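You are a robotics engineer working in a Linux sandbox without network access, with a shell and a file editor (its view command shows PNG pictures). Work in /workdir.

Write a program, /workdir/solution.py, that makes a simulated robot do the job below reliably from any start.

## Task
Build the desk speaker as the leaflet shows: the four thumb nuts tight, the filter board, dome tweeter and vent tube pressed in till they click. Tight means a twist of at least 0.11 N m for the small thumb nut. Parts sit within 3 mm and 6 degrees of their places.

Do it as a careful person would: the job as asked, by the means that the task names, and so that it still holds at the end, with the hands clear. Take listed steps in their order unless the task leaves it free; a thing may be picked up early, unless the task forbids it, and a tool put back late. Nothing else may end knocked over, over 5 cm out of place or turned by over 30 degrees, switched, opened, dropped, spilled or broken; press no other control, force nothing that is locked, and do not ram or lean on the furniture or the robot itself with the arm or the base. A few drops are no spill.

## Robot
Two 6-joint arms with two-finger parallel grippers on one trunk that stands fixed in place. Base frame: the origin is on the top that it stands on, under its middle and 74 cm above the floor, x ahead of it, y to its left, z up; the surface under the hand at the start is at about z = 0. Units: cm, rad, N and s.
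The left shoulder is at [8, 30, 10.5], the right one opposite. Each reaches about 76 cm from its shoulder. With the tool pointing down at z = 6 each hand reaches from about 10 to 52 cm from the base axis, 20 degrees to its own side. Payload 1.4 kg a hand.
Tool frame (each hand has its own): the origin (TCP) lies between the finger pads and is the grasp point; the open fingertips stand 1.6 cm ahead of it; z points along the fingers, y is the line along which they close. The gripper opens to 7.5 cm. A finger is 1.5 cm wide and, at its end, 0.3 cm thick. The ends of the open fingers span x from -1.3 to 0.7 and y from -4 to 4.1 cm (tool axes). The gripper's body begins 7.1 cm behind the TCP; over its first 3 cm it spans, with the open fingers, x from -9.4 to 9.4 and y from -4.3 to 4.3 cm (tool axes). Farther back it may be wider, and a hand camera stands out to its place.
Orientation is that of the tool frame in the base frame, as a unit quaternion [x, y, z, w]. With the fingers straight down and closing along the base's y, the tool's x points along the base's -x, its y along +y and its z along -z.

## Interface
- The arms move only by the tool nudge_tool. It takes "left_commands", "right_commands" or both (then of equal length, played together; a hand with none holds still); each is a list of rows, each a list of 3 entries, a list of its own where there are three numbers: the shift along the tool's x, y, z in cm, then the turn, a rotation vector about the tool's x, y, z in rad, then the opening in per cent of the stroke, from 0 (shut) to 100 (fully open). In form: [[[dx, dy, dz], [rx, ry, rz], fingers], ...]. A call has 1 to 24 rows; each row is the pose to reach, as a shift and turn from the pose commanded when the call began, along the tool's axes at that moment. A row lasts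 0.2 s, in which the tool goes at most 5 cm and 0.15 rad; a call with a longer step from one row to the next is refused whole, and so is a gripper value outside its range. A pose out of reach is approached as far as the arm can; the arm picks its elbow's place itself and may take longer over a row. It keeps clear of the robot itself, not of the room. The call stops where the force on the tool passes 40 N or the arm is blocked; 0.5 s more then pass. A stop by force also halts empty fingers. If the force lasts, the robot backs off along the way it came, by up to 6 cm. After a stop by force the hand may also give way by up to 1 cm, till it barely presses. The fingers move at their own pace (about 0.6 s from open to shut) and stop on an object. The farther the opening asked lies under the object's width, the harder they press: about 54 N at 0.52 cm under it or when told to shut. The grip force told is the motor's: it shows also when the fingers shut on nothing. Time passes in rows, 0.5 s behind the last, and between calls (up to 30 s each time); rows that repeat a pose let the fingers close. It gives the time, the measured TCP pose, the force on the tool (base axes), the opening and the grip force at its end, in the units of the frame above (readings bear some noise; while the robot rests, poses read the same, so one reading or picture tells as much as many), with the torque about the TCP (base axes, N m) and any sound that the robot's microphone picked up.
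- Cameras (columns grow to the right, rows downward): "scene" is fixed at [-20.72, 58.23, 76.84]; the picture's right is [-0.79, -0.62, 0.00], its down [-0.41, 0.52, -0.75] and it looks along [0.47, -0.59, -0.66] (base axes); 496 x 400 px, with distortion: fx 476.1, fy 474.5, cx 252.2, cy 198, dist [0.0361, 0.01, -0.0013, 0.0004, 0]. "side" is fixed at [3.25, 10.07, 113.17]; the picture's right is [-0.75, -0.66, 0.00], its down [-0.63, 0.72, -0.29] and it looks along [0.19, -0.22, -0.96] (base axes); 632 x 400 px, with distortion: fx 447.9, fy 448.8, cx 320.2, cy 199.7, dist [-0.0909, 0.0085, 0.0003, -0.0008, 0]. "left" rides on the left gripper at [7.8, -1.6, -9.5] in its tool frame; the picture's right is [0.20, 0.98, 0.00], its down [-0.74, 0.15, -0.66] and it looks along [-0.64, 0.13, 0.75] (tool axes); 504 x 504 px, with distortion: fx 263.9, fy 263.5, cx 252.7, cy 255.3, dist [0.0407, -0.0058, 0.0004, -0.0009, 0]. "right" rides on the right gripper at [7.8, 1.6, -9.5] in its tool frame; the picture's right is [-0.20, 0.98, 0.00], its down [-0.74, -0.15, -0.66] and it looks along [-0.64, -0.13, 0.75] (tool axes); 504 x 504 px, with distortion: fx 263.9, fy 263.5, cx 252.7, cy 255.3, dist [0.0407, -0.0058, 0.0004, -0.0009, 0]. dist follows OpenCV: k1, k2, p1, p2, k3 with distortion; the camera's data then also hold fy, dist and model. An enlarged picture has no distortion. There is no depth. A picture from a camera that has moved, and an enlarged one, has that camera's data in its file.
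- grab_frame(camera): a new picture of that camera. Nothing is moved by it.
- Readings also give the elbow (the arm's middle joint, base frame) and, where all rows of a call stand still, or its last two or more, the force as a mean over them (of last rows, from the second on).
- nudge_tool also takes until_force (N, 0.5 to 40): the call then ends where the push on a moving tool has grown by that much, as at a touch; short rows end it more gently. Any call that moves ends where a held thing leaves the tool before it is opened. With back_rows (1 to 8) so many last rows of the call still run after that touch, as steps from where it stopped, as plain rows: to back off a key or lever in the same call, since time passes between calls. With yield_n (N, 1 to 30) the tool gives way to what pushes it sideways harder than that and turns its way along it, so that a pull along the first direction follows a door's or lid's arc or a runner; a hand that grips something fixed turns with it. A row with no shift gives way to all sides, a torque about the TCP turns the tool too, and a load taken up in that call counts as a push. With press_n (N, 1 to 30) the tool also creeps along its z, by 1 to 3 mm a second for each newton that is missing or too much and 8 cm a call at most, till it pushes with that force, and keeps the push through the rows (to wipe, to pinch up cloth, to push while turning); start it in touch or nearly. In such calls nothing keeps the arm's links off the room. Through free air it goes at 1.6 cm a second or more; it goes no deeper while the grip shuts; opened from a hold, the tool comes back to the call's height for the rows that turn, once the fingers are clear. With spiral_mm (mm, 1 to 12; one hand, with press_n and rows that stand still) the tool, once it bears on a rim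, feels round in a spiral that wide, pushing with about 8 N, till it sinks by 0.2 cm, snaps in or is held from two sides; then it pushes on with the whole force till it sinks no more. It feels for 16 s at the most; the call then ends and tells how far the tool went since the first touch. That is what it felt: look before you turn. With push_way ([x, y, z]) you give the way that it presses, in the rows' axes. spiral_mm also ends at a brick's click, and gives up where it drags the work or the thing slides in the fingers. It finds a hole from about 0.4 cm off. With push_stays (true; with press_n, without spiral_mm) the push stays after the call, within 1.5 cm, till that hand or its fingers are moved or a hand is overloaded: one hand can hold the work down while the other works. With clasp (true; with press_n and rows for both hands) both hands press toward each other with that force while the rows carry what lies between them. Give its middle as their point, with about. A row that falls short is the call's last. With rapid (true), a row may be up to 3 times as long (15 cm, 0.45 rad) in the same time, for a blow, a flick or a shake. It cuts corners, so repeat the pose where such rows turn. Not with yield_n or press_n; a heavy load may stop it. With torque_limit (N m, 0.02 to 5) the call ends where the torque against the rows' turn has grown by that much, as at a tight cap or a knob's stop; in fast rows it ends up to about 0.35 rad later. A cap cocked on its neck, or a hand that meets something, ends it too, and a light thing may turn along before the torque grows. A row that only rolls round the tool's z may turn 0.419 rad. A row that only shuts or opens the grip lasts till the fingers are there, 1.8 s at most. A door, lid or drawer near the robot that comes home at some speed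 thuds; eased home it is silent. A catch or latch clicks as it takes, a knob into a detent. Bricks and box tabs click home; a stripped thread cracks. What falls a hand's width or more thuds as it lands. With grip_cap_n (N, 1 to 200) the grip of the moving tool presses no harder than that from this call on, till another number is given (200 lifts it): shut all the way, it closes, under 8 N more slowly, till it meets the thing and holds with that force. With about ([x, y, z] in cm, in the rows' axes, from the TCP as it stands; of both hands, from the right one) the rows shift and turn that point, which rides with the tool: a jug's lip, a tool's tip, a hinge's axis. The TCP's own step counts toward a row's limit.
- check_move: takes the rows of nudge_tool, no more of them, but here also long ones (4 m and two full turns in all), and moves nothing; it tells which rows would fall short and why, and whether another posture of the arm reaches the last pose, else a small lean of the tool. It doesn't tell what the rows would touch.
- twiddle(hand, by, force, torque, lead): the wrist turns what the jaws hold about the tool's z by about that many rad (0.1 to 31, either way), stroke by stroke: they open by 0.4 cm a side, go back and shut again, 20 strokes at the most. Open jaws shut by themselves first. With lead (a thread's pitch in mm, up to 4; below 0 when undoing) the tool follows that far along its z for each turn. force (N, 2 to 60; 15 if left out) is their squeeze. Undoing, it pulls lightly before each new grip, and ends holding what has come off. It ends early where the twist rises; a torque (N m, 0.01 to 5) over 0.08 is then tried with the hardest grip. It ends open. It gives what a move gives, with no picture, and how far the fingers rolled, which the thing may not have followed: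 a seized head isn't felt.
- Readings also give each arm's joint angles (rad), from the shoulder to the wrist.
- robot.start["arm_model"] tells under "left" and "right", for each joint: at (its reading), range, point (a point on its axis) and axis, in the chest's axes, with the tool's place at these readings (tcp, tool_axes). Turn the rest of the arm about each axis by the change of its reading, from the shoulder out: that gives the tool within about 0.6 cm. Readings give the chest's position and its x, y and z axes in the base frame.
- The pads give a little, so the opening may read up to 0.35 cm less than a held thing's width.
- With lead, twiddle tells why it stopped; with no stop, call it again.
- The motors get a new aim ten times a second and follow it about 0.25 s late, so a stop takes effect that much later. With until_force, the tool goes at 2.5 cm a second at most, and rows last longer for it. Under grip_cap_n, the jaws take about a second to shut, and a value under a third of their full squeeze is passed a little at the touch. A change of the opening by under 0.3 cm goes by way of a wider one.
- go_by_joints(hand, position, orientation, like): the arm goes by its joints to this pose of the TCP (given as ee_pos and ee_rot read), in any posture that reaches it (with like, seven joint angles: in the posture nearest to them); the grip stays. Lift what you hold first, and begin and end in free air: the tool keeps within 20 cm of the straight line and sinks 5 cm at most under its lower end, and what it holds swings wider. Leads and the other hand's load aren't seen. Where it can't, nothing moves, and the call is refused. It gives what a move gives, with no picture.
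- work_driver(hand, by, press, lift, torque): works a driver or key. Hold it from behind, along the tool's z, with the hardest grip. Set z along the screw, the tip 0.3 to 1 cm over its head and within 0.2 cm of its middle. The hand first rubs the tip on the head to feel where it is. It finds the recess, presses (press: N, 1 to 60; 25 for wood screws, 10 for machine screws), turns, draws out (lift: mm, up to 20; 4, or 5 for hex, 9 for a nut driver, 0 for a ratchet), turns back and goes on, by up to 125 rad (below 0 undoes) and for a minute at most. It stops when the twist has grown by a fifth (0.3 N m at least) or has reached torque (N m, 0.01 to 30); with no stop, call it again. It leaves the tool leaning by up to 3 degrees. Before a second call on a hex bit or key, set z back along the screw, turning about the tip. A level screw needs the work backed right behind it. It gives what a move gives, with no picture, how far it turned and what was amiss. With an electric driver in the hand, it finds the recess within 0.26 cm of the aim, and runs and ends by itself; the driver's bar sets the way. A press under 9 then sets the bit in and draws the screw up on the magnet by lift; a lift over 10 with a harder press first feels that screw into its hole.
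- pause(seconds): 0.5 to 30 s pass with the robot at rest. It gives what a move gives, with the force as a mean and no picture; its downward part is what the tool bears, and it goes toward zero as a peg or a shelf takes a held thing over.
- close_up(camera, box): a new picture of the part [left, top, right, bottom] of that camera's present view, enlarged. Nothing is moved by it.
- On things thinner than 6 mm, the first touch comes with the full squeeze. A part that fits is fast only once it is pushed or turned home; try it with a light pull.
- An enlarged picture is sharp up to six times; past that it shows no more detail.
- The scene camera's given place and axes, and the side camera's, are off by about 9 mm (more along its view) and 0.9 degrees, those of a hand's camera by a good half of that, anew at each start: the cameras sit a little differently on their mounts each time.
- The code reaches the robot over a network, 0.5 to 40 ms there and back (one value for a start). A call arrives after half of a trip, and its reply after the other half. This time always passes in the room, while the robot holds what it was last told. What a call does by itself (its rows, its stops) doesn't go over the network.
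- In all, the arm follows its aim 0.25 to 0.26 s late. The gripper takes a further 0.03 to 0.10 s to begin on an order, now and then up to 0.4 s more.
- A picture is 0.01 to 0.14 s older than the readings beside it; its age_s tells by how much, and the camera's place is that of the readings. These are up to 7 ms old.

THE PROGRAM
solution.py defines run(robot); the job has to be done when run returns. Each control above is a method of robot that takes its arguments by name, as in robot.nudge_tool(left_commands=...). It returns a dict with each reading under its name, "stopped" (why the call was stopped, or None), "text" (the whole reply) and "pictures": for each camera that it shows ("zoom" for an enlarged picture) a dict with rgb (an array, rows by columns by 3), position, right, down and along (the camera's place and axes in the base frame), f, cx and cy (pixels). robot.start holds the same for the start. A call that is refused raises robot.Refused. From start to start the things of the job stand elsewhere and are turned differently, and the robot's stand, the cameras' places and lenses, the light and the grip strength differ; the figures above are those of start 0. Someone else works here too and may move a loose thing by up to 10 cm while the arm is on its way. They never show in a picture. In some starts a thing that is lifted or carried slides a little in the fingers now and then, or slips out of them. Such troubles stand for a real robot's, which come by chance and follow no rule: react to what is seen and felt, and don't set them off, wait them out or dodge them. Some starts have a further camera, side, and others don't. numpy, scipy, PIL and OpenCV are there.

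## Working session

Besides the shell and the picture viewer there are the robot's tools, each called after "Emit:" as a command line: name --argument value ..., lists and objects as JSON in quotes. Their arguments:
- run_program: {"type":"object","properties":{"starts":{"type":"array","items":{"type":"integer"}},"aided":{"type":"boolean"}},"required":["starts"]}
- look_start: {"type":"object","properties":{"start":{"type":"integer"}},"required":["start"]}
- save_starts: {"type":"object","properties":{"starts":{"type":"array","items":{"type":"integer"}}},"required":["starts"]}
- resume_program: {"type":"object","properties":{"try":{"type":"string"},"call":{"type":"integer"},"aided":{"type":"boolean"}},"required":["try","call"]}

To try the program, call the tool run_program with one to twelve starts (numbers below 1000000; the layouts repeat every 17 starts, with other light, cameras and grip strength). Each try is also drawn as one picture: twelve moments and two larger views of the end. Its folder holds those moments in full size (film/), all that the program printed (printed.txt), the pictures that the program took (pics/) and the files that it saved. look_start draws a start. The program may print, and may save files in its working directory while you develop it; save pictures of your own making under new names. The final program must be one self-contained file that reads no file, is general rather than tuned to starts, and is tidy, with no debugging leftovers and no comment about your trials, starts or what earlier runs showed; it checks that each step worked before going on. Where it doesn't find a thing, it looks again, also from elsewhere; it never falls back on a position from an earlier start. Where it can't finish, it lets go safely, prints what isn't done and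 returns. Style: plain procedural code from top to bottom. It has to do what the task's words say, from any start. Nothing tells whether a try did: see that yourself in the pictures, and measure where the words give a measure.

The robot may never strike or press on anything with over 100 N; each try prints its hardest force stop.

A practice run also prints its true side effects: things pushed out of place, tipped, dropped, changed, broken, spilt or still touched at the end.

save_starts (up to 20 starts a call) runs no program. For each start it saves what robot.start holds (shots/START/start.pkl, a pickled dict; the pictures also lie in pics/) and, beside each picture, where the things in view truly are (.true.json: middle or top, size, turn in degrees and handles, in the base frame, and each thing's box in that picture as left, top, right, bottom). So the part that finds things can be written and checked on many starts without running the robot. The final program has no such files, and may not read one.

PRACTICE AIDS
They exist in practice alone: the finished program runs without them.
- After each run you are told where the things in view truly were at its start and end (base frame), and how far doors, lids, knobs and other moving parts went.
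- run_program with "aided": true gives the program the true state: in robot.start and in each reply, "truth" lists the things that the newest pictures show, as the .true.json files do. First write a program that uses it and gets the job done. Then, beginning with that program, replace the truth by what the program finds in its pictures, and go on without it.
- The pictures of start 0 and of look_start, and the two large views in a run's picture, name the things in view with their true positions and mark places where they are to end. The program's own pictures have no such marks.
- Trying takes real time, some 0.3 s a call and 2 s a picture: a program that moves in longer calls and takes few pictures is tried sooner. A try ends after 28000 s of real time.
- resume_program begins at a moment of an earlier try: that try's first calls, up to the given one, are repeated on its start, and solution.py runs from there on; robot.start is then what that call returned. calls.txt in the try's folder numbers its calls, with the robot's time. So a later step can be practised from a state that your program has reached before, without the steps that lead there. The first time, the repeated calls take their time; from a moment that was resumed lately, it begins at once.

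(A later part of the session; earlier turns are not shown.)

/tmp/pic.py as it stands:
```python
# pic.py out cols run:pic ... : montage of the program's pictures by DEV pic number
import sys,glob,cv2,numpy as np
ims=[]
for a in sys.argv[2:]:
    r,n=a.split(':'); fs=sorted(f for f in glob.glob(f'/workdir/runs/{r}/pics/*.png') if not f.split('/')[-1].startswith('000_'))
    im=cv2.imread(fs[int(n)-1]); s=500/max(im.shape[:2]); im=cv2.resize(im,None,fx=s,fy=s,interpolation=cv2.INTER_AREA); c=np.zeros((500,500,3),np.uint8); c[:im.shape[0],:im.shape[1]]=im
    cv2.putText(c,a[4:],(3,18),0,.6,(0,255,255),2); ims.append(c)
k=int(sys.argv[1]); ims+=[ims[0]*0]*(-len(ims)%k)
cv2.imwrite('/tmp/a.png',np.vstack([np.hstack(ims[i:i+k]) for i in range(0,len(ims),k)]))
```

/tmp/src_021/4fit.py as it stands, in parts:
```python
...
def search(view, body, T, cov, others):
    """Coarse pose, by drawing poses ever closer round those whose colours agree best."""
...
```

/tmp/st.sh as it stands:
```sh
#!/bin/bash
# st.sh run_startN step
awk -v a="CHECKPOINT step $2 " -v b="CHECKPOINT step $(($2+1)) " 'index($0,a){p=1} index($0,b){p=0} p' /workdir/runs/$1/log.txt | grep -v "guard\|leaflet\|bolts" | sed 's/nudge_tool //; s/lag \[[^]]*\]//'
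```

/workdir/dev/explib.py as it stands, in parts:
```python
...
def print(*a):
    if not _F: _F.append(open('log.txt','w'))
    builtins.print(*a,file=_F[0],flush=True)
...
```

```bash
cd /workdir; /tmp/st.sh 021_start171 7 | cut -c1-170 | head -150
```

```text
[212] CHECKPOINT step 7 call 212 cpu 46 wall 578
[213] fit scene pic82 cabinet loose share 0.76 col 0.97 blur 0.4 d [-0.06  0.04  0.  ] [-0. -0. -0.]
[213] fit scene pic82 baffle loose share 0.51 col 1.00 blur 0.1 d [ 0. -0.  0.] [-0.  0. -0.]
[213] fit scene pic82 holder loose share 1.00 col 1.00 blur 0.1 d [-0. -0. -0.] [-0.  0. -0.]
[213] fit scene pic82 driver loose share 0.94 col 0.88 blur 3.0 d [-0. -0. -0.] [ 0. -0.  0.]
[214] fit side pic83 cabinet loose share 0.68 col 0.99 blur 0.2 d [-0.01 -0.    0.  ] [0. 0. 0.]
[214] fit side pic83 baffle loose share 0.78 col 0.99 blur 0.1 d [ 0.   -0.01  0.01] [ 0. -0.  0.]
[214] fit side pic83 driver loose share 0.66 col 0.83 blur 2.7 d [0. 0. 0.] [-0.  0. -0.]
[214] PLAN baffle ('left', 2, 24, 12, True, 2.26) 
[214] travel right [-0.71 -0.17  1.49  1.23  1.53  0.01] 60
[215] right t=327.9 rows 20  at [ 28.64 -49.47  26.3 ]  F [2.5, -0.8, 2.9] gap 1.93 0.0 
[215] travel left [-0.51  0.85  0.86  1.12  1.69  0.15] 39
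[216] left t=330.5 rows 10  at [49.41 55.62  6.77]  F [-7.8, -4.2, -2.4] gap 4.34 0.1 
[217] fit left pic84 baffle loose share 0.75 col 0.99 blur 3.2 d [ 0.03 -0.11  0.16] [-0.4 -0.  -0. ]
[218] left t=333.3 rows 11  at [50.06 55.9   3.55]  F [-2.5, -1.4, -0.9] gap 4.34 0.0 
[219] fit left pic85 baffle loose share 0.80 col 0.98 blur 0.9 d [ 0.   -0.09  0.01] [ 0.  -0.1  0.3]
[220] left t=335.7 rows 9  at [50.18 56.06  3.16]  F [1.7, 0.7, 0.7] gap 4.34 0.1 
[220] settle [0.01 0.07 0.2 ] [ 0.2   0.07 -0.16]
[221] left t=338.1 rows 9  at [50.13 56.07  3.54]  F [-6.3, -5.0, -1.7] gap 4.34 0.0 
[221] settle [ 0.05  0.07 -0.17] [ 0.06 -0.22  0.  ]
[222] left t=340.4 rows 9  at [50.35 56.21  3.53]  F [-2.0, -1.1, -0.3] gap 4.34 0.1 
[222] settle [-0.17 -0.08 -0.17] [-0.09  0.29 -0.04]
[223] left t=341.5 rows 2  at [50.34 56.2   3.51]  F [1.4, 1.5, 1.6] gap 3.18 52.2 
[224] left t=342.8 rows 4  at [49.58 55.88  6.42]  F [4.1, 1.8, -1.2] gap 3.18 52.2 
[224] sag [ 1.1   0.19  0.77 -0.01  0.04  0.  ]
[225] left t=343.8 rows 2  at [49.46 55.82  7.28]  F [-8.3, -4.4, -5.6] gap 3.18 51.7 
[226] fit left pic86 baffle held share 0.87 col 1.00 blur 4.3 d [-0.24  0.01  0.05] [-0.2  0.5 -0.1]
[226] travel left [ 0.62 -0.34  2.15  1.03  1.82  0.66] 93
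[227] left t=347.6 rows 14  at [38.45 34.25 28.41]  F [1.7, 1.8, 1.0] gap 3.18 52.0 
[227] sag [ 0.78 -0.02  0.35 -0.01  0.02  0.02]
[228] left t=350.9 rows 14  at [23.75 19.15 10.97]  F [-5.2, -0.6, 3.1] gap 2.71 51.3 
[228] sag [ 1.72  1.55 -0.03 -0.05  0.06  0.04]
[229] fit left pic87 cabinet loose share 0.74 col 0.92 blur 1.8 d [-0.4   0.04  0.03] [0.  0.1 0.4]
[229] dropped baffle
[229] lost baffle [30.17 19.17  8.57]
[230] left t=351.9 rows 2  at [23.74 19.13 11.83]  F [-4.1, -0.3, -1.8] gap 2.71 51.2 
[231] left t=353.0 rows 2  at [25.89 18.08 12.61]  F [-0.4, 0.5, -0.8] gap 4.43 0.0 
[232] fit left pic88 cabinet loose share 0.05 col 0.94 blur 0.9 d [ 0.07 -0.06 -0.02] [-0.  -0.1  0. ]
[232] fit left pic88 baffle loose share 0.10 col 0.93 blur 4.0 d [-0.07 -0.04 -1.11] [-0.3 -0.3  0.9]
[232] fit left pic88 baffle loose share 0.12 col 0.95 blur 16.8 d [-1.11  0.37 -1.42] [-9.3 -5.5 15.3]
[233] fit scene pic89 baffle loose share 0.42 col 0.83 blur 1.2 d [-0.08  0.03 -0.24] [-1.4 -0.2 -0.1]
[233] PLACED baffle True [-0.02  0.01 -0.23] [-1.35 -0.21 -0.04] False 
```

```bash
cd /workdir; sed -n 1,330p src/9job.py
```

```text
# ---------------------------------------------------------------- the job

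# The leaflet's steps: the part, what it goes on, its place there, the heights above that place from which it is
# lowered and at which the fit begins, and the force that seats it.
STEPS = [("board", "cabinet", (6.2, 0, 1.2), 7.0, 0.38, 14), ("ring", "cabinet", (-4.6, 0, 1.2), 7.0, 2.0, 8),
         ("brace", "cabinet", (1.8, 0, 1.2), 7.0, 6.0, 8),
         *[("dowel", "cabinet", (10.3 * a, 5.8 * b, 5.4), 3.0, 1.8, 6) for a, b in CORNERS],
         ("baffle", "cabinet", (0, 0, 7.2), 2.5, 1.2, 10), ("driver", "baffle", (-4.6, 0, -2.42), 5.5, 1.4, 8),
         *[("nut", "baffle", (-4.6 + 3.32 * a, 3.32 * b, 2.1), 1.9, 0.5, 3) for a, b in CORNERS],
         ("tube", "baffle", (6.2, -3.4, -2.4), 4.6, 3.6, 14), ("tweeter", "baffle", (6.2, 2.7, -0.6), 2.8, 1.8, 14)]
CLICKING = ("board", "tube", "tweeter")
# Where the fingertips can press a part home: the height of its top, and by how much they open less than for its grip.
TOPS = {"board": (2.6, 0.9), "ring": (2.2, 1.5), "brace": (5.9, 0.9), "baffle": (1.2, 1.4), "tube": (4.5, 0.85), "tweeter": (2.7, 1.0)}
# For the nuts: the fingers' opening between strokes, the turn in rad down to the seat, and the twist in N m that has to be felt.
NUT_OPENING, THREAD, TIGHT = 3.8, 38.5, 0.2
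# Where to feel for a hole, attempt by attempt: ahead of the fingers and along their closing line.
FEELING = [(0, 0), (0, 0), (0.16, 0), (-0.16, 0), (0.08, 0.14), (-0.08, -0.14), (0.08, -0.14), (-0.08, 0.14)]
# Parts without a chamfer can be tipped in, a corner first: that corner, the lean toward it and how far it starts inside.
TIPPING = {"board": ((2, 2.8), (0.07, 0.05), 0.3), "brace": ((0.45, 5.75), (0.17, 0.035), 0.3),
           "tube": ((1.06, 1.06), (0.1, 0.1), 0.22), "tweeter": ((1.2, 1.2), (0.1, 0.1), 0.22)}


def look_at_work(view, shifts=(0,)):
    """Fits the speaker in a picture, if need be where it has been moved to. Tells whether it was seen."""
    seen = sight(view, work(), 0.4, shifts)
    for thing in known("fitted") + [one("cabinet")]:
        if thing is not work() and thing["kind"] in LANDMARKS:
            sight(view, thing)
    return seen


def other_views(hand, margin):
    """Enlarged pictures of the speaker from the other cameras that have it in view."""
    for name, camera in W["cameras"].items():
        middle = apply(inv(where(camera)) @ where(work()), work()["shape"]["middle"])
        if name != hand and middle[2] > 10 and in_view(camera, project(camera, middle), 20):
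            yield snap(name, around(work(), margin))


def find_work(hand):
    """Makes sure of where the speaker stands, with the other cameras if the hand's own can't tell."""
    return look_at_work(snap(hand), (0.1, 1, 5)) or any(look_at_work(view, (0.1, 1, 5)) for view in other_views(hand, 9))


def misfit(job):
    """Shift and turn of the part from its place."""
    return untwist(inv(job["place"]) @ relative(job["host"], job["thing"])[0])


def aim(job, height, sideways=(0, 0), turn=(0, 0, 0), pivot=(0, 0)):
    """The tool's pose with the part turned about a point of its foot, and that point so high over its place."""
    mouth = where(job["host"]) @ job["place"] @ at(*np.add(pivot, sideways), height)
    return tool_for(job["hand"], mouth @ twist((0, 0, 0, *turn)) @ inv(at(*pivot, 0)))


def inspect(job, thorough):
    """Looks at the part in the fingers and at where it is to go. False if the part is gone."""
    view = snap(job["hand"], around(job["thing"], 1.5))
    seen = look_at_work(view)
    if not check_load(job["hand"], view):
        return False
    for view in other_views(job["hand"], 2.5) if thorough and not seen else ():
        if look_at_work(view, (0.1, 1)):
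            loosen(dict(slot=W[job["hand"]]["states"][SLACK]), 3 * SLACK_SPREAD)
            sight(view, job["thing"])
    return True


def drop_in(job, off):
    """Lowers the part straight onto its hole."""
    hand, entry = job["hand"], job["entry"]
    settle(hand, aim(job, entry + 0.3, off), relative(W[hand], job["thing"])[0][:3, 3], 0.07)
    shift(hand, aim(job, entry - 0.8, off), 0.25)


def tip_in(job):
    """Dips a corner of the part into its hole, slides it against the far side and rights the part there."""
    hand, entry, (corner, lean, inset) = job["hand"], job["entry"], TIPPING[job["thing"]["kind"]]
    points, bodies, ways = hand_points(hand, W[hand]["gap"]), obstacles(hand), []
    for side in np.array(CORNERS):
        turn, pivot = np.array([-side[1] * lean[1], side[0] * lean[0], 0]), side * corner
        script = [(0.4, -inset, 1), (-0.8, -inset, 1), (-0.8, 0.7, 1), (-0.95, 0.5, -0.1), (-1.1, 0, 0)]
        tools = [aim(job, entry + height, side * push, turn * share, pivot) for height, push, share in script]
        qs = [readings_for(hand, T) for T in tools]
        room = min(10 * min(joint_room(q) for q in qs), clearance(hand, qs[:1], points, bodies, tools[:1])[0], 0.5)
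        ways.append((room + W["rng"].uniform(0, 0.15), tools))
    tools = max(ways, key=lambda way: way[0])[1]
    land(hand, tools[0])
    poses = [as_read(hand, T) for T in tools]
    nudge(hand, [T for a, b, count in zip(poses, poses[1:], (5, 7, 9, 3)) for T in between(a, b, count)])


def enter(job, attempt):
    """Starts the part in its hole. False if it stays on the rim or is gone."""
    hand, entry = job["hand"], job["entry"]
    land(hand, aim(job, entry + 0.6))
    if attempt in (2, 5):
        find_work(hand)
    if not inspect(job, attempt > 0):
        return False
    if job["thing"]["kind"] in TIPPING and attempt % 3:
        tip_in(job)
    else:
        x, y = (inv(where(job["host"]) @ job["place"]) @ where(W[hand]))[:2, 1]
        drop_in(job, np.array([[-y, x], [x, y]]) @ FEELING[attempt])
    off = misfit(job)
    note("ENTER", job["thing"]["kind"], attempt, off[:3] - (0, 0, entry), np.degrees(off[3:]))  #DEV
    depth = 0.5 if job["thing"]["kind"] == "brace" else min(0.3, 0.55 * entry)
    return off[2] < entry - depth and np.linalg.norm(off[:2]) < 0.3


def bear_down(hand, T, force):
    """Pushes down past a pose until the tool bears with that force, and eases off short of pulling."""
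    left = shift(hand, at(0, 0, -0.3 - force / 7) @ T, 0.5, until_force=force)[hand + "_ft_force"][2]
    if left > 7:
        nudge(hand, between(W[hand]["aimed"], at(0, 0, (left - 4) / 9) @ W[hand]["aimed"], 3))


def press_on(job, force):
    """Presses on the part's top with the fingertips. Returns how high over its place they stopped."""
    hand, thing, way = job["hand"], job["thing"], job["thing"]["way"]
    top, inset = TOPS[thing["kind"]]
    T = where(job["host"]) @ job["place"] @ at(0, 0, top - way["way"][0][2]) @ way["grip"]
    set_fingers(hand, max(0.1, way["width"] - inset))
    settle(hand, at(0, 0, max(0, misfit(job)[2]) + 0.6) @ T, (0, 0, 1.6), 0.12, 2)
    bear_down(hand, T, force)
    *aside, height = apply(where(W[hand]), (0, 0, 1.6)) - apply(T, (0, 0, 1.6))
    note("PRESS", thing["kind"], force, height, W["clicked"])  #DEV
    shift(hand, at(0, 0, 1.2) @ T, 0.6)
    set_fingers(hand, way["opening"] - 0.4)
    rise(hand, max(0, job["high"] - top + way["way"][0][2] - 1.2))
    return height if np.linalg.norm(aside) < 0.6 else -1.0


def feel_for(job):
    """Shuts the fingers where the part should stand. Tells whether they met it."""
    hand, way = job["hand"], job["thing"]["way"]
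    settle(hand, where(job["host"]) @ job["place"] @ at(0, 0, 0.25) @ way["grip"], (0, 0, 1.2), 0.12, 2)
    gap = set_fingers(hand, 0)[hand + "_finger_gap"]
    note("FEEL", gap)  #DEV
    set_fingers(hand, way["opening"] - 0.4)
    rise(hand, job["high"])
    return abs(gap - way["width"]) < 0.45


def find_placed(job, height, dropped):
    """Looks for the part about so high over its place, and round about if it isn't there or has fallen."""
    thing, host = job["thing"], job["host"]
    put(thing, host, job["place"] @ at(0, 0, height), [0.03, 0.03, 0.3, 0.01, 0.01, 0.01])
    view = snap(job["hand"], around(thing, 2.5))
    look_at_work(view)
    seen = sight(view, thing)
    if seen is False or dropped and not seen:
        put(thing, host, job["place"] @ at(0, 0, job["entry"] / 2), [0.7, 0.7, 0.2 + job["entry"] / 2, 0.1, 0.1, 0.15])
        seen = sight(view, thing, 0.5) or seen
        if not seen:
            put(thing, host, job["place"], [0.03, 0.03, 0.3, 0.01, 0.01, 0.01])
    if thing["kind"] == "dowel" and (seen is False or dropped and not seen):
        return feel_for(job)
    if seen is None and (dropped or thing["kind"] in LANDMARKS):
        seen = any(sight(view, thing) for view in other_views(job["hand"], 2.5)) or None
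    return seen


def seat(job, height, dropped):
    """Checks a part that is over its place and out of the fingers, and presses it home if need be. Tells whether it is home."""
    thing, kind = job["thing"], job["thing"]["kind"]
    thing["state"] = "loose"
    for presses in range(4):
        seen, off = find_placed(job, max(height, 0), dropped and not presses), misfit(job)
        note("PLACED", kind, seen, off[:3], np.degrees(off[3:]), W["clicked"], truth_place(thing))  #DEV
        clicked = W["clicked"] and kind in CLICKING
        if not clicked and (seen is False or not seen and (height < -0.8 or dropped and kind not in ("ring", *CLICKING))):
            lose(thing)
            break
        if not clicked and (np.linalg.norm(off[:2]) > 0.3 or off[2] > job["entry"] + 0.3):
            break
        if kind in CLICKING:
            home = (presses or off[2] < 0.07) if clicked else presses > 1 and seen and off[2] < 0.05
        else:
            home = off[2] < 0.5 if presses or kind not in TOPS else seen and off[2] < 0.15
        if home:
            put(thing, job["host"], job["place"], [0.03, 0.03, 0.05, 0.003, 0.003, 0.01])
            thing["state"] = "fitted"
        if home or presses == 3 or kind not in TOPS:
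            break
        height = press_on(job, job["force"] + 4 + 7 * presses)
    return thing["state"] == "fitted"


def insert(hand, step, place):
    """Brings the load over its place and seats it. False if it isn't there in the end."""
    kind, host, _, high, entry, force = step
    job = dict(hand=hand, thing=W[hand]["load"], host=one(host), place=place, high=high, entry=entry, force=force)
    W["clicked"] = False
    for _ in range(3):
        above = aim(job, high)
        if not travel(hand, readings_for(hand, above)):
            if has_slipped(hand) and np.linalg.norm((where(job["thing"]) - where(job["host"]) @ place)[:2, 3]) < 2:
                break
            return False
        find_work(hand)
        if not check_load(hand) or np.linalg.norm(aim(job, high)[:3, 3] - above[:3, 3]) < 1:
            break
    if high - entry > 2 and W[hand]["load"] and not has_slipped(hand):
        land(hand, aim(job, high))
    for attempt in range(len(FEELING)):
        if W[hand]["load"] and not has_slipped(hand) and enter(job, attempt):
            bear_down(hand, aim(job, 0), force)
            if misfit(job)[2] > 0.9 and inspect(job, False):
                bear_down(hand, aim(job, 0), 1.5 * force)
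            if W[hand]["load"] and not has_slipped(hand):
                height = misfit(job)[2]
                note("PUSH", kind, misfit(job)[:3], np.degrees(misfit(job)[3:]))  #DEV
                if height < max(1.0, 0.4 * entry) or W["clicked"] or attempt > 5:
                    let_go(hand, high)
                    return seat(job, height / 2, False)
                note("JAM", kind)  #DEV
                job["thing"].update(slid=True, share=1)
        if has_slipped(hand):
            check_load(hand)
        if not W[hand]["load"]:
            rise(hand, max(0, high - entry))
            take_up_sag(hand)
            set_fingers(hand, job["thing"]["way"]["opening"])
            return seat(job, 0, True)
        shift(hand, aim(job, entry + 0.6, misfit(job)[:2]), 0.6)
    shift(hand, aim(job, high))
    return False


def nut_tool(turning, angle, height=0.0):
    """The tool's pose with its fingertips round a nut, just over the driver's rim, turned clockwise by an angle."""
    return where(one("baffle")) @ turning["seat"] @ at(0, 0, height, -angle) @ grip_pose((0, 0, 0.6, 0), turning["tilt"], 0)


def widest_swing(nut, seat):
    """The hand and tilt that can turn a nut farthest in one stroke, with the angles at which that begins and ends."""
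    angles, offers = np.arange(96) * np.pi / 24, []
    for hand in HANDS:
        points, bodies = hand_points(hand, NUT_OPENING), obstacles(hand, nut, arms=False)
        for tilt in TILTS[np.abs(TILTS) < 0.6]:
            turning = dict(hand=hand, tilt=tilt, seat=seat, nut=nut)
            tools = np.array([nut_tool(turning, angle) for angle in angles[:48]])
            qs = np.array([rough_readings(hand, T) for T in tools])
            good = np.array([joint_room(q) > 0.06 for q in qs])
            if good.any():
                good[good] = clearance(hand, qs[good], points, bodies, tools[good]) > 0
            for arc in np.split(angles, np.nonzero(~np.tile(good, 2))[0]):
                arc = arc[1:]
                entries = [a for a in arc if joint_room(rough_readings(hand, nut_tool(turning, a, 2.4))) > 0.04]
                if len(arc) > 4 and entries:
                    merit = len(arc) - 12 * abs(tilt) + (hand == W["working"]) - 8 * nut["failed"].count((hand, (None, tilt, 0)))
                    offers.append((merit, dict(turning, first=arc[0], last=arc[-1], angle=entries[len(entries) // 2])))
    return max(offers, key=lambda offer: offer[0])[1] if offers else None


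def stroke(turning, first, last, grip):
    """Goes back with open fingers, grips the nut and turns it, pressing lightly. Returns the twist then felt, or None."""
    hand = turning["hand"]
    back, forth = (np.linspace(a, b, 2 + int(abs(b - a) / 0.42)) for a, b in ((turning["angle"], first), (first, last)))
    poses = [as_read(hand, nut_tool(turning, a)) for a in [*back, first]] + [as_read(hand, nut_tool(turning, a, -0.15)) for a in forth[1:]]
    reply = nudge(hand, [W[hand]["aimed"]] + poses[1:], [NUT_OPENING] * len(back) + [0] * len(forth), rapid=True, grip_cap_n=grip)
    turning["angle"] = last
    note("STROKE", f"{last - first:.2f}", grip, reply[hand + "_moment"], apply(inv(nut_tool(turning, last)) @ where(W[hand]), (0, 0, 1.6)))  #DEV
    return reply[hand + "_moment"][2] if reply["whole"] and W[hand]["gap"] > 1.4 else None


def run_down(turning):
    """Spins a nut down with a light grip, then tightens it with a firm one; the fingers slip before the thread is harmed."""
    nut, first, last, firm = turning["nut"], turning["first"], turning["last"], 0
    for _ in range(90):
        if nut["to go"] > 0:
            felt = stroke(turning, first, min(last, first + nut["to go"] + 0.5), 22)
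            nut["to go"] -= last - first
        else:
            felt = stroke(turning, (first + last) / 2 - 0.3, (first + last) / 2 + 0.3, min(54, 42 + 4 * firm))
            firm += 1
            nut["tight"] = nut["tight"] + 1 if felt and felt > TIGHT else nut["tight"]
            nut["to go"] = 4 if firm % 3 == 0 and not nut["tight"] else 0
        if felt is None or nut["tight"] >= 2 or firm > 13:
            break


def tighten(nut, seat):
    """Screws down a nut that rests on its stud. True when it lies on the driver's rim and has been felt to be tight."""
    nut.update({"to go": THREAD, "tight": 0, "failed": []})
    for _ in range(4):
        turning = widest_swing(nut, seat)
        if turning is None:
            return False
        hand = turning["hand"]
        note("SWING", hand, turning["tilt"], turning["last"] - turning["first"])  #DEV
        nut["failed"].append((hand, (None, turning["tilt"], 0)))
        use(hand)
        W[hand]["opening"] = NUT_OPENING
        if not travel(hand, readings_for(hand, nut_tool(turning, turning["angle"], 2.4))):
            continue
        find_work(hand)
        if look(hand, nut, 1.5) is False:
            lose(nut)
            return False
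        for height in (1.6, 0.1):
            land(hand, nut_tool(turning, turning["angle"], height))
            view = snap(hand, around(nut, 1.5))
            look_at_work(view)
            sight(view, nut)
        run_down(turning)
        set_fingers(hand, NUT_OPENING, grip_cap_n=200)
        rise(hand, 2.4)
        put(nut, one("baffle"), seat, [0.03, 0.03, 0.3, 0.005, 0.005, 0.01])
        view = snap(hand, around(nut, 2.0))
        look_at_work(view)
        sight(view, nut)
        raised = (inv(seat) @ relative(one("baffle"), nut)[0])[2, 3]
        note("TIGHTENED", nut["tight"], raised, truth_place(nut))  #DEV
        if nut["tight"] >= 2 and raised < 0.3:
            return True
        nut.update({"to go": max(nut["to go"], THREAD * raised / 0.5), "tight": 0})
    return False


def find_another(kind):
    """Looks for one more part of a kind, since what was taken for one may be something else."""
    if kind in LANDMARKS or kind == "brace":
        return False
    if not any(thing["kind"] == kind for thing in known("missing")):
        W["things"].append(unfound(kind))
    spare = next(thing for thing in known("missing") if thing["kind"] == kind)
    spare["astray"], W["unseen"] = True, np.maximum(W["unseen"], 0.5)
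```

View /workdir/runs/021_start189/film.png

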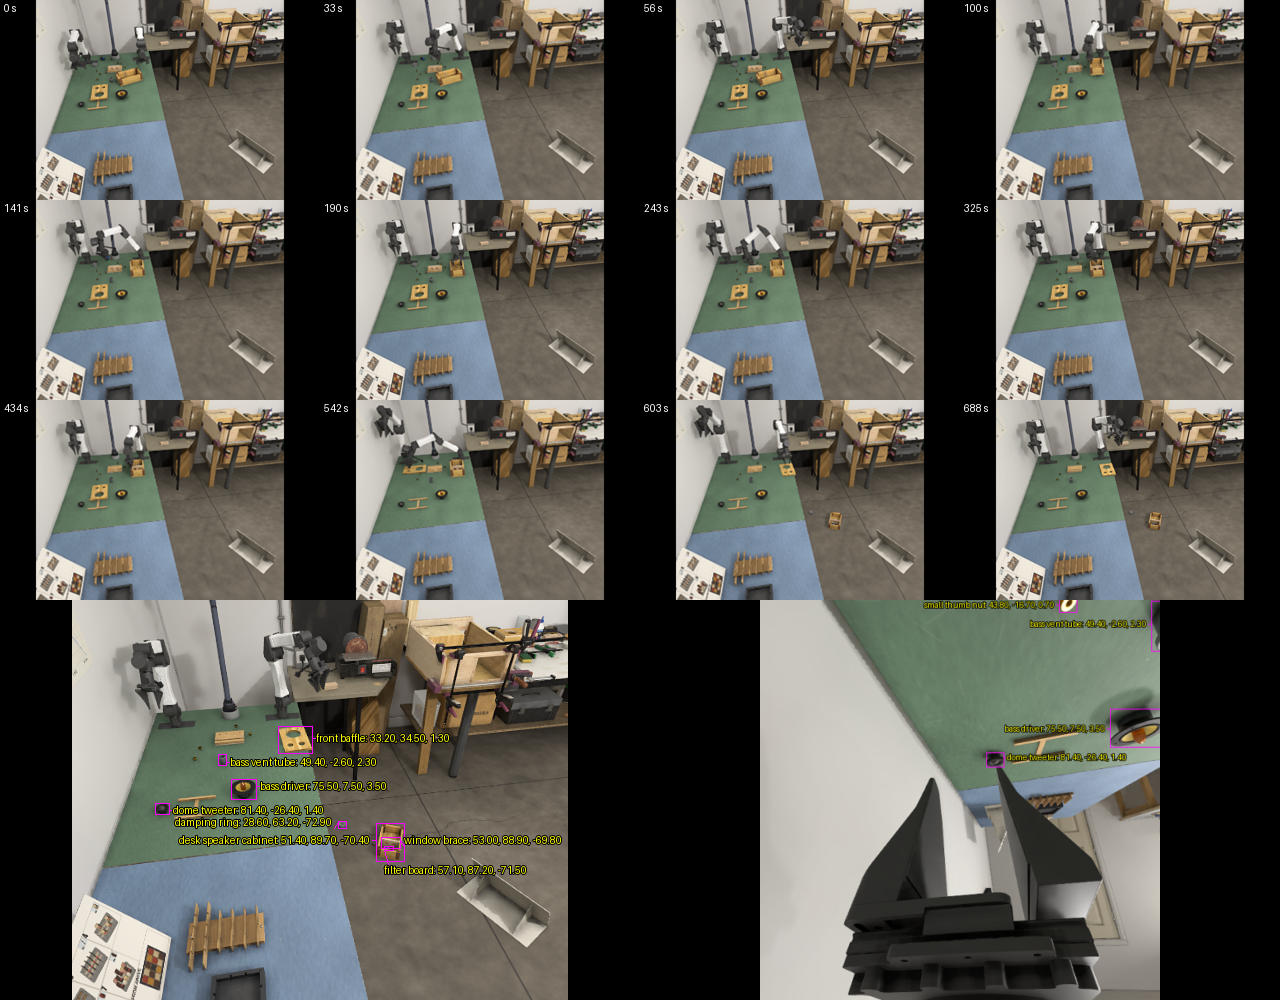

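```bash
cd /workdir; python3 - <<'E'
import glob,re,collections
C=collections.defaultdict(lambda:[0,0,0])
for f in sorted(glob.glob('runs/01[4-9]_*/log.txt')+glob.glob('runs/02*/log.txt')):
    L=open(f).read().split('\n'); cur=None; ev=[]
    def flush():
        if cur and held:
            k=cur[1]; C[k][0]+=1; C[k][1]+=any('SLID' in e for e in ev); C[k][2]+=any('dropped' in e for e in ev)
            if ev: print(f[5:-8],cur,'lift@',held,[e[:75] for e in ev[:3]])
    held=None
    for l in L:
        m=re.search(r"PLAN (\w+) (.*)",l)
        if m or 'CHECKPOINT' in l:
            flush(); cur=None; ev=[]; held=None
            if m and m[1]=='baffle' and m[2][0]=='(': cur=eval(m[2].split(')')[0]+')')
        elif cur:
            if 'baffle held' in l and not held: held=l.split()[0]
            if 'SLID baffle' in l or 'dropped baffle' in l: ev.append(l); held=held or 'x'
    flush()
print(dict(C))
E
```

```text
014_start55 ('left', 0, 40, 0, True, 1.99) lift@ x ['[858] dropped baffle']
014_start58 ('left', 2, 8, 0, True, 2.24) lift@ [257] ['[279] dropped baffle']
014_start60 ('left', 4, 32, 0, False, 3.33) lift@ x ['[369] dropped baffle']
014_start60 ('left', 0, 8, 0, True, 0.83) lift@ [399] ['[405] SLID baffle [ 0.03 -0.08 -0.46 -0.03 -0.01 -0.01]']
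014_start60 ('left', 1, 8, 0, True, 1.54) lift@ x ['[467] dropped baffle']
014_start62 ('left', 0, 8, 0, True, 0.91) lift@ [347] ['[351] SLID baffle [ 0.04 -0.06 -0.53 -0.02 -0.02 -0.01]']
017_start86 ('left', 2, 24, 12, True, 2.06) lift@ [257] ['[262] dropped baffle']
017_start87 ('left', 2, 36, 0, True, 2.99) lift@ [363] ['[363] SLID baffle [ 0.31 -0.03 -1.21  0.01 -0.18  0.  ]']
017_start88 ('left', 0, 8, 0, True, 1.23) lift@ [216] ['[230] SLID baffle [ 0.03 -0.01 -0.42  0.01 -0.02  0.  ]']
017_start90 ('left', 0, 8, 0, True, 1.1) lift@ [943] ['[984] SLID baffle [-0.02  0.08 -0.16 -0.02  0.02  0.  ]']
017_start98 ('right', 2, 40, 12, False, 2.86) lift@ [327] ['[327] SLID baffle [-0.2   0.    0.79  0.    0.16 -0.  ]']
018_start106 ('left', 0, 44, 0, True, 2.16) lift@ x ['[327] dropped baffle']
018_start106 ('left', 0, 36, 0, True, 1.9) lift@ [339] ['[339] SLID baffle [-0.07  0.22 -0.33  0.21  0.06  0.01] share 0.60']
019_start123 ('left', 0, 44, 0, True, 2.14) lift@ [239] ['[239] SLID baffle [-0.06 -0.22  0.2   0.04  0.05  0.01] share 0.48']
019_start136 ('left', 0, 8, 0, True, 1.57) lift@ [222] ['[223] dropped baffle']
020_start145 ('left', 4, 32, 0, False, 2.88) lift@ [444] ['[446] SLID baffle [-0.04 -0.01 -0.62 -0.01  0.07 -0.  ] share 0.69']
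020_start145 ('left', 0, 8, 0, True, 0.98) lift@ x ['[460] dropped baffle']
020_start149 ('left', 1, 8, 0, True, 1.64) lift@ [303] ['[304] dropped baffle']
020_start166 ('right', 2, 40, 12, False, 2.86) lift@ [352] ['[352] SLID baffle [ 0.03  0.04  0.58  0.    0.12 -0.01] share 0.70']
020_start200 ('right', 2, 40, 12, False, 2.86) lift@ [297] ['[297] SLID baffle [ 0.18  0.14  0.41  0.    0.11 -0.02] share 0.67']
021_start140 ('left', 0, 44, 0, True, 2.17) lift@ [246] ['[247] dropped baffle']
021_start171 ('left', 2, 24, 12, True, 2.26) lift@ [226] ['[229] dropped baffle']
021_start189 ('left', 2, 36, 0, True, 2.45) lift@ [341] ['[341] SLID baffle [ 0.65 -0.03 -1.82 -0.   -0.26  0.01] share 0.81']
{0: [48, 6, 5], 2: [32, 5, 3], 3: [4, 0, 0], 4: [8, 1, 1], 1: [20, 0, 2]}
```

```bash
cd /workdir; /tmp/st.sh 021_start171 8 | cut -c1-170 | head -24; grep -n "^def sight" -B2 -A48 src/5see.py; grep -n "^def accept" -A32 src/5see.py; grep -n "^def observe" -A32 src/5see.py;  grep -n "^def lose" -A16 src/*.py; grep -n "^def work" -A6 src/*.py; grep -n "^def has_slipped" -A8 src/*.py; grep -n "^def travel" -A45 src/6move.py
```

```text
[233] CHECKPOINT step 8 call 233 cpu 50 wall 634
[234] fit scene pic90 baffle fitted share 0.44 col 0.88 blur 0.3 d [ 0.02  0.07 -0.03] [-0.1  0.  -0. ]
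[234] fit scene pic90 baffle fitted share 0.75 col 0.97 blur 23.5 d [ 2.55 -1.88  0.03] [-0.  -0.  -0.9]
[234] MOVED baffle [ 2.55 -1.88  0.03 -0.   -0.   -0.02]
[234] fit scene pic90 holder loose share 0.99 col 1.00 blur 0.1 d [-0. -0. -0.] [-0.  0. -0.]
[234] fit scene pic90 driver loose share 0.93 col 0.88 blur 3.0 d [-0. -0. -0.] [ 0. -0.  0.]
[235] fit side pic91 baffle fitted share 0.53 col 0.99 blur 0.3 d [-0.   -0.01 -0.03] [-0.1  0.   0. ]
[235] fit side pic91 driver loose share 0.66 col 0.82 blur 2.7 d [0. 0. 0.] [-0.  0. -0.]
[235] PLAN driver ('left', 0, 8, 4, True, 0.69) 
[235] travel left [-0.69 -0.3   2.17  1.17  1.65  0.37] 35
[235] sag [-2.2  -1.14  0.39  0.04 -0.09 -0.03]
[236] left t=359.7 rows 11  at [21.1  41.09 10.1 ]  F [-0.2, -0.9, -0.9] gap 3.45 0.1 
[236] sag [-0.32 -0.67 -0.17  0.02 -0.01 -0.02]
[237] fit left pic92 driver loose share 0.88 col 0.93 blur 12.9 d [-0.04  0.03  0.14] [ 0.1 -0.   0. ]
[237] bolt turn 27.588522736009196
[237] PLAN driver ('left', 0, 8, 23, True, 0.71) 
[237] travel left [-0.63 -0.3   2.17  1.18  1.54 -0.4 ] 33
[238] left t=363.4 rows 14  at [19.76 41.53 10.03]  F [0.1, 0.5, 2.4] gap 3.45 0.0 
[239] fit left pic93 driver loose share 0.85 col 0.93 blur 3.9 d [0.   0.   0.07] [-0. -0.  0.]
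[239] bolt turn -0.17619131335879956
[240] left t=366.5 rows 12  at [20.18 41.41  5.96]  F [0.4, -0.1, -1.2] gap 3.45 0.0 
[241] left t=368.8 rows 9  at [20.42 41.45  5.71]  F [0.4, 0.3, 0.5] gap 3.45 0.0 
[241] settle [ 0.    0.06 -0.03] [-0.03  0.04  0.01]
[242] left t=369.9 rows 2  at [20.42 41.45  5.71]  F [-0.9, -0.1, 0.5] gap 2.24 51.9 
146-
147-
148:def sight(view, thing, least=0.4, shifts=(0,)):
149-    """Fits a thing where it is expected, or shifted by about so many cm.
150-
151-    True if it is there, False if it plainly isn't, None if the picture can't tell."""
152-    others, (T, _, cov) = scene_of(view, thing), relative(view["camera"], thing)
153-    part, pixels, match, behind = agreement(view, thing["shape"], T, others)
154-    if pixels < 40 or part < 0.25 and pixels < 5000:
155-        return None
156-    for shift in shifts if part > 0.5 or pixels > 12000 else shifts[:1]:
157-        slack, far = resting(where(thing), shift, min(0.3, 0.15 * shift), 0, 0), shift > 0.5
158-        fit = best_fit(view, thing, others, T, cov + slack, least + 0.1 + 0.1 * far, 20 if far else 45)
159-        if fit[0] > least + 0.12 * far and fit[3] > 0.75 * far:
160-            if shift:
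161-                loosen(one("cabinet") if thing["state"] == "fitted" else thing, slack)
162-            if far and np.linalg.norm(fit[1][:3, 3] - T[:3, 3]) > 1.2:
163-                note("MOVED", thing["kind"], untwist(inv(T) @ fit[1]))  #DEV
164-                W["disturbed"] = True
165-            accept(view, thing, fit, others)
166-            return True
167-    return False if match < 0.35 and behind > 0.45 and part > 0.6 and pixels > 80 else None
168-
169-
170-def ways_to_rest(thing):
171-    """A thing stands upright, unless it has gone astray during the job; then it may have toppled."""
172-    standing = at(0, 0, {"baffle": 0.8, "brace": 0.6}.get(thing["kind"], 0))
173-    return [standing, LYING[thing["kind"]]] if thing["astray"] and thing["kind"] in LYING else [standing]
174-
175-
176-def unexplained(view):
177-    """Mask of the pixels in which nothing known stands before the bench."""
178-    columns, rows = (np.arange(1.5, n, 4) for n in view["size"])
179-    which = cast(scene_of(view), rays_of(view, np.stack(np.meshgrid(columns, rows), -1).reshape(-1, 2)))[2]
180-    return cv2.resize((which == 0).reshape(len(rows), -1).astype(np.float32), tuple(view["size"].tolist()))
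181-
182-
183-def spots_of(view, kind, free):
184-    """Places on the bench where the picture shows a patch of the thing's colour."""
185-    colour, size, height = MARKS[kind]
186-    step, camera = size / 4, where(view["camera"])
187-    grid = np.stack(np.meshgrid(np.arange(-18, 92, step), np.arange(-75, 90, step), [height], indexing="ij"), -1)[:, :, 0]
188-    seen = apply(inv(camera), grid)
189-    uv = project(view, seen)
190-    sharp = (seen[..., 2] > 4) & (view["focal"][0] * size > (4 if size < 2 else 14) * seen[..., 2]) & (camera[2, 3] > 0.25 * seen[..., 2])
191-    patch = np.minimum(1, 3 * lookup(colour_map(view, colour) * (colour_map(view, "mat") < 0.15) * free, uv)) * sharp
192-    mat = cv2.blur(lookup(colour_map(view, "mat"), uv), (13, 13))
193-    score, spots = (cv2.blur(patch, (4, 4)) - 0.8 * cv2.blur(patch, (13, 13))) * (mat > 0.08), []
194-    while len(spots) < 6 and score.max() > 0.22:
195-        i, j = np.unravel_index(score.argmax(), score.shape)
196-        spots.append(grid[i, j])
132:def accept(view, thing, fit, others):
133-    _, T, information, _ = fit
134-    turn = bolt_turn(view, T, others) if thing["kind"] == "driver" else None
135-    if turn is not None:
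136-        note("bolt turn", np.degrees(turn))  #DEV
137-        loosen(thing, [0, 0, 0, 0, 0, abs(turn) if abs(turn) > 0.025 else 0])
138-        T, information = T @ at(0, 0, 0, turn), information + np.diag([0, 0, 0, 0, 0, 0.006 ** -2])
139-    fuse(view["camera"], thing, T, information)
140-
141-
142-def resting(T, sideways, yaw, height=0.02, lean=0.002):
143-    """Covariance, in a thing's own axes, of a thing that rests on the bench."""
144-    A = adjoint(pose(T[:3, :3].T))
145-    return A @ np.diag(np.square([sideways, sideways, height, lean, lean, yaw])) @ A.T
146-
147-
148-def sight(view, thing, least=0.4, shifts=(0,)):
149-    """Fits a thing where it is expected, or shifted by about so many cm.
150-
151-    True if it is there, False if it plainly isn't, None if the picture can't tell."""
152-    others, (T, _, cov) = scene_of(view, thing), relative(view["camera"], thing)
153-    part, pixels, match, behind = agreement(view, thing["shape"], T, others)
154-    if pixels < 40 or part < 0.25 and pixels < 5000:
155-        return None
156-    for shift in shifts if part > 0.5 or pixels > 12000 else shifts[:1]:
157-        slack, far = resting(where(thing), shift, min(0.3, 0.15 * shift), 0, 0), shift > 0.5
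158-        fit = best_fit(view, thing, others, T, cov + slack, least + 0.1 + 0.1 * far, 20 if far else 45)
159-        if fit[0] > least + 0.12 * far and fit[3] > 0.75 * far:
160-            if shift:
161-                loosen(one("cabinet") if thing["state"] == "fitted" else thing, slack)
162-            if far and np.linalg.norm(fit[1][:3, 3] - T[:3, 3]) > 1.2:
163-                note("MOVED", thing["kind"], untwist(inv(T) @ fit[1]))  #DEV
164-                W["disturbed"] = True
272:def observe(view, kinds=PARTS):
273-    """Checks the loose things in a picture, looks for the missing ones and notes what it shows of the bench."""
274-    for thing in [work() if thing["kind"] == "cabinet" else thing for thing in known("loose") if thing["kind"] in kinds]:
275-        unsure, big = doubt(view["camera"], thing), thing["kind"] in LANDMARKS
276-        seen = sight(view, thing, 0.45, (0, 4) if big else (0,)) if unsure < 0.7 * thing["shape"]["radius"] else None
277-        if seen and thing["kind"] in ("cabinet", "baffle") and thing["lead"] < 0.5 and not (thing is work() and known("fitted")):
278-            check_ends(view, thing)
279-        if seen is False and unsure < 1:
280-            W["disturbed"] |= big
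281-            if thing is not work() or not known("fitted"):
282-                lose(thing)
283-    free, back = unexplained(view), inv(where(view["camera"]))
284-    for kind in dict.fromkeys(thing["kind"] for thing in known("missing") if thing["kind"] in kinds):
285-        if kind == "brace" and one("holder")["state"] == "missing":
286-            continue
287-        for spot in spots_of(view, kind, free):
288-            thing = next((thing for thing in known("missing") if thing["kind"] == kind), None)
289-            if thing and lookup(free, project(view, apply(back, spot))[None, None]) > 0.3 and discover(view, thing, spot):
290-                free = unexplained(view)
291-    note_bench(view, free)
292-    if kinds is PARTS:
293-        seen = apply(back, CELLS)
294-        scale = view["focal"][0] / np.linalg.norm(seen, axis=1) * (seen[:, 2] > 1) * in_view(view, project(view, seen), 0)
295-        mat, _, bench = masks_at(view, seen).T
296-        W["unseen"] *= 1 - np.interp(scale, (2, 6), (0, 1)) * np.where(bench, np.where(mat, 0.9, 0.45), 0.04)
297-
298-
299-def note_bench(view, free):
300-    """Marks where a picture shows the mat and where something white, as the wall and the leaflet are, and maps the bench anew."""
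301-    image, camera = view["image"], dict(view["camera"])
302-    white = ((image[..., 0] > 0.15) & (np.abs(image[..., 1]) < 0.09) & (np.abs(image[..., 2]) < 0.13)).astype(np.float32)
303-    mat = (cv2.blur((colour_map(view, "mat") > 0.08).astype(np.float32), (5, 5)) > 0.85).astype(np.float32)
304-    view["masks"] = np.dstack([mat, cv2.blur(white, (15, 15)) > 0.4, free > 0.9]).astype(np.uint8)
src/5see.py:249:def lose(thing):
src/5see.py-250-    note("lost", thing["kind"], where(thing)[:3, 3])  #DEV
src/5see.py-251-    W["unseen"] = np.maximum(W["unseen"], np.where(np.linalg.norm(CELLS - where(thing)[:3, 3], axis=1) < 14, 6, 0.3))
src/5see.py-252-    thing.update(state="missing", astray=W["begun"])
src/5see.py-253-
src/5see.py-254-
src/5see.py-255-def doubt(viewer, thing):
src/5see.py-256-    """By how many cm a thing may be off, as seen from a camera or hand."""
src/5see.py-257-    return np.sqrt(np.trace(relative(viewer, thing)[2][:3, :3]))
src/5see.py-258-
src/5see.py-259-
src/5see.py-260-def check_ends(view, thing):
src/5see.py-261-    """Weighs a thing's pose against the one turned end for end, which looks much the same from afar."""
src/5see.py-262-    others, T, cov = scene_of(view, thing), relative(view["camera"], thing)[0], np.diag(np.square([0.15] * 3 + [0.02] * 3))
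src/5see.py-263-    as_it_is, turned = (refine(view, thing["shape"], P, P, cov, others)[2] for P in (T, T @ at(0, 0, 0, np.pi)))
src/5see.py-264-    thing["lead"] += as_it_is - turned
src/5see.py-265-    if thing["lead"] < -0.1:
src/5see.py:33:def work():
src/5see.py-34-    """The piece of the speaker that shows best from above."""
src/5see.py-35-    return one("baffle") if one("baffle")["state"] == "fitted" else one("cabinet")
src/5see.py-36-
src/5see.py-37-
src/5see.py-38-def limbs(hand):
src/5see.py-39-    return list(zip(LIMBS, true_chain(hand, W[hand]["q"])[0][[0, 2, 3, 4, 5]]))
src/6move.py:220:def has_slipped(hand):
src/6move.py-221-    return W[hand]["load"] is not None and W[hand]["gap"] < W[hand]["load"]["way"]["width"] - 0.55
src/6move.py-222-
src/6move.py-223-
src/6move.py-224-def travel(hand, goal, margins=(1.0, 0.3)):
src/6move.py-225-    """Takes the arm through free air to these joint readings. After a stop it tries a wider berth first."""
src/6move.py-226-    if joint_room(goal) < 0:
src/6move.py-227-        note("travel", hand, goal, "out of range")  #DEV
src/6move.py-228-        return False
224:def travel(hand, goal, margins=(1.0, 0.3)):
225-    """Takes the arm through free air to these joint readings. After a stop it tries a wider berth first."""
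226-    if joint_room(goal) < 0:
227-        note("travel", hand, goal, "out of range")  #DEV
228-        return False
229-    other = HANDS[hand == "left"]
230-    if hand == W["working"] and in_the_way(other, W[other]["q"], goal):
231-        note("MAKEWAY", other)  #DEV
232-        park(other, goal)
233-    for tries in (margins, (2.0, *margins)):
234-        path = next((path for path in (route(hand, goal, margin) for margin in tries) if path is not None), None)
235-        note("travel", hand, goal, "no route" if path is None else len(path))  #DEV
236-        if path is None or has_slipped(hand):
237-            return False
238-        if follow(hand, path):
239-            return True
240-    return False
241-
242-
243-def as_read(hand, T):
244-    return chain(hand, readings_for(hand, T))[-1]
245-
246-
247-def line(hand, T, step, most=24):
248-    """Poses on the straight way to where the tool really is at T, so many cm apart."""
249-    start, end = W[hand]["aimed"], as_read(hand, T)
250-    way = untwist(inv(start) @ end)
251-    return between(start, end, min(most, 1 + int(max(np.linalg.norm(way[:3]) / step, np.linalg.norm(way[3:]) / 0.06))))
252-
253-
254-def shift(hand, T, step=1.2, **options):
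255-    return nudge(hand, line(hand, T, step), **options)
256-
257-
258-def land(hand, T, step=1.2):
259-    """Goes to a pose and shakes off the joints' friction there; what is left over is the arm's sag. False if something holds the tool up."""
260-    q = readings_for(hand, T)
261-    reply = nudge(hand, line(hand, T, step, 14) + [chain(hand, q + SHAKE * share)[-1] for share in (1, -0.9, 0.75, -0.6, 0.45, -0.3, 0.15, 0)])
262-    if where(W[hand])[2, 3] > T[2, 3] + 0.6 and reply[hand + "_ft_force"][2] > 3.5:
263-        note("HELDUP")  #DEV
264-        return False
265-    take_up_sag(hand, 0)
266-    return True
267-
268-
269-def rise(hand, height, step=1.2):
```

```bash
cd /workdir; grep -h "FLUSH" runs/021_*/log.txt | cut -c1-70 | awk '{printf "%s | ", $0} NR%4==0{print ""}' | head -40; python3 /tmp/pic.py 3 021_start171:pic87 021_start171:pic88 021_start171:pic89 021_start189:pic109 021_start189:pic110 021_start189:pic111 
```

```text
[512] FLUSH ('left', 0) | [516] FLUSHED 7 [-0.34 -0.01  0.35] | [520] FLUSHED 12 [-0.24 -0.05  0.35] | [522] FLUSH ('left', 0) | 
[527] FLUSHED 7 [-0.12  0.04  0.1 ] | [529] FLUSH ('left', 0) | [534] FLUSHED 7 [ 0.02 -0.11  0.09] | [536] FLUSH ('left', 0) | 
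[540] FLUSHED 7 [-0.11 -0.1   0.19] | [543] FLUSHED 12 [-0.13  0.02  0.2 ] | [541] FLUSH ('left', 0) | [546] FLUSHED 7 [-0.03 -0.05  0.03] | 
[548] FLUSH ('right', 0) | [553] FLUSHED 7 [-0.03 -0.05  0.23] | [557] FLUSHED 12 [-0.17 -0.21  0.3 ] | [559] FLUSH ('left', 0) | 
[565] FLUSHED 7 [-0.11  0.03  0.06] | [567] FLUSH ('right', 0) | [573] FLUSHED 7 [-0.12 -0.11  0.22] | [576] FLUSHED 12 [-0.06 -0.16  0.18] | 
[532] FLUSH ('left', 8) | [537] FLUSHED 7 [-0.09  0.01  0.23] | [541] FLUSHED 12 [-0.2   0.05  0.28] | [543] FLUSH ('left', 0) | 
[548] FLUSHED 7 [0.04 0.   0.09] | [550] FLUSH ('left', 0) | [554] FLUSHED 7 [ 0.   -0.04  0.12] | [556] FLUSH ('left', 0) | 
[561] FLUSHED 7 [-0.22 -0.06  0.2 ] | [565] FLUSHED 12 [-0.39 -0.02  0.31] | [608] FLUSH ('left', 0) | [613] FLUSHED 7 [-0.07  0.13  0.28] | 
[617] FLUSHED 12 [-0.05  0.14  0.25] | [619] FLUSH ('left', 0) | [624] FLUSHED 7 [0.05 0.04 0.24] | [628] FLUSHED 12 [-0.29  0.14  0.26] | 
[630] FLUSH ('left', 8) | [634] FLUSHED 7 [-0.16  0.09  0.25] | [637] FLUSHED 12 [-0.22 -0.04  0.16] | [639] FLUSH ('left', 8) | 
[643] FLUSHED 7 [ 0.05 -0.07  0.75] | [646] FLUSHED 12 [-0.09  0.08  0.23] | [511] FLUSH ('left', 0) | [515] FLUSHED 7 [-0.05  0.06  0.22] | 
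[518] FLUSHED 12 [-0.18  0.17  0.25] | [617] FLUSH ('left', 0) | [621] FLUSHED 7 [ 0.   -0.04  0.19] | [624] FLUSHED 12 [-0.13  0.06  0.21] | 
[626] FLUSH ('left', 8) | [631] FLUSHED 7 [-0.16  0.03  0.43] | [635] FLUSHED 12 [-0.24  0.03  0.2 ] | [637] FLUSH ('left', 0) | 
[641] FLUSHED 7 [0.02 0.02 0.23] | [644] FLUSHED 12 [-0.16 -0.02  0.2 ] | [563] FLUSH ('left', 0) | [567] FLUSHED 7 [-0.1  -0.07  0.22] | 
[570] FLUSHED 12 [-0.33 -0.02  0.28] | [572] FLUSH ('left', 0) | [577] FLUSHED 7 [-0.13 -0.03  0.19] | [580] FLUSHED 12 [-0.26  0.08  0.33] | 
[644] FLUSH ('left', 0) | [649] FLUSHED 7 [-0.02 -0.    0.19] | [652] FLUSHED 12 [-0.03  0.1   0.19] | [654] FLUSH ('left', 0) | 
[658] FLUSHED 7 [-0.06  0.13  0.2 ] | [661] FLUSHED 12 [-0.03  0.1   0.22] | [531] FLUSH ('left', 8) | [535] FLUSHED 7 [-0.01  0.01  0.17] | 
[538] FLUSHED 12 [-0.23  0.19  0.15] | [540] FLUSH ('left', 0) | [544] FLUSHED 7 [-0.11  0.13  0.3 ] | [547] FLUSHED 12 [-0.24  0.21  0.28] | 
[549] FLUSH ('right', 0) | [555] FLUSHED 7 [-0.08  0.03  0.18] | [558] FLUSHED 12 [-0.14 -0.21  0.25] | [560] FLUSH ('right', 0) | 
[565] FLUSHED 7 [-0.04  0.    0.2 ] | [568] FLUSHED 12 [-0.07 -0.12  0.22] | [585] FLUSH ('left', 0) | [590] FLUSHED 7 [-0.17 -0.01  0.23] | 
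[593] FLUSHED 12 [-0.12  0.06  0.22] | [700] FLUSH ('left', 0) | [704] FLUSHED 7 [-0.01  0.04  0.18] | [707] FLUSHED 12 [-0.2   0.01  0.19] | 
[814] FLUSH ('left', 0) | [818] FLUSHED 7 [-0.05  0.09  0.16] | [821] FLUSHED 12 [-0.01  0.18  0.17] | [823] FLUSH ('left', 0) | 
[827] FLUSHED 7 [-0.    0.08  0.17] | [830] FLUSHED 12 [-0.07  0.2   0.14] | [550] FLUSH ('right', 0) | [554] FLUSHED 7 [-0.11 -0.05  0.17] | 
[557] FLUSHED 12 [-0.07 -0.04  0.15] | [559] FLUSH ('right', 0) | [564] FLUSHED 7 [-0.13 -0.11  0.23] | [567] FLUSHED 12 [-0.17 -0.34  0.26] | 
[569] FLUSH ('right', 0) | [574] FLUSHED 7 [-0.17 -0.06  0.19] | [577] FLUSHED 12 [-0.12 -0.06  0.18] | [579] FLUSH ('right', 0) | 
[583] FLUSHED 7 [-0.07 -0.12  0.3 ] | [586] FLUSHED 12 [-0.18 -0.26  0.31] | [669] FLUSH ('left', 0) | [673] FLUSHED 7 [-0.13  0.03  0.22] | 
[676] FLUSHED 12 [-0.15  0.18  0.25] | [678] FLUSH ('left', 0) | [683] FLUSHED 7 [-0.03 -0.03  0.21] | [686] FLUSHED 12 [-0.19 -0.04  0.24] | 
[688] FLUSH ('left', 8) | [692] FLUSHED 7 [-0.29  0.    0.26] | [696] FLUSHED 12 [-0.13 -0.01  0.21] | [698] FLUSH ('left', 8) | 
[702] FLUSHED 7 [-0.03  0.05  0.36] | [706] FLUSHED 12 [-0.14  0.    0.2 ] | Traceback (most recent call last):
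  File "/tmp/pic.py", line 6, in <module>
    im=cv2.imread(fs[int(n)-1]); s=500/max(im.shape[:2]); im=cv2.resize(im,None,fx=s,fy=s,interpolation=cv2.INTER_AREA); c=np.zeros((500,500,3),np.uint8); c[:im.shape[0],:im.shape[1]]=im
                     ~~~^^^
ValueError: invalid literal for int() with base 10: 'pic87'
```

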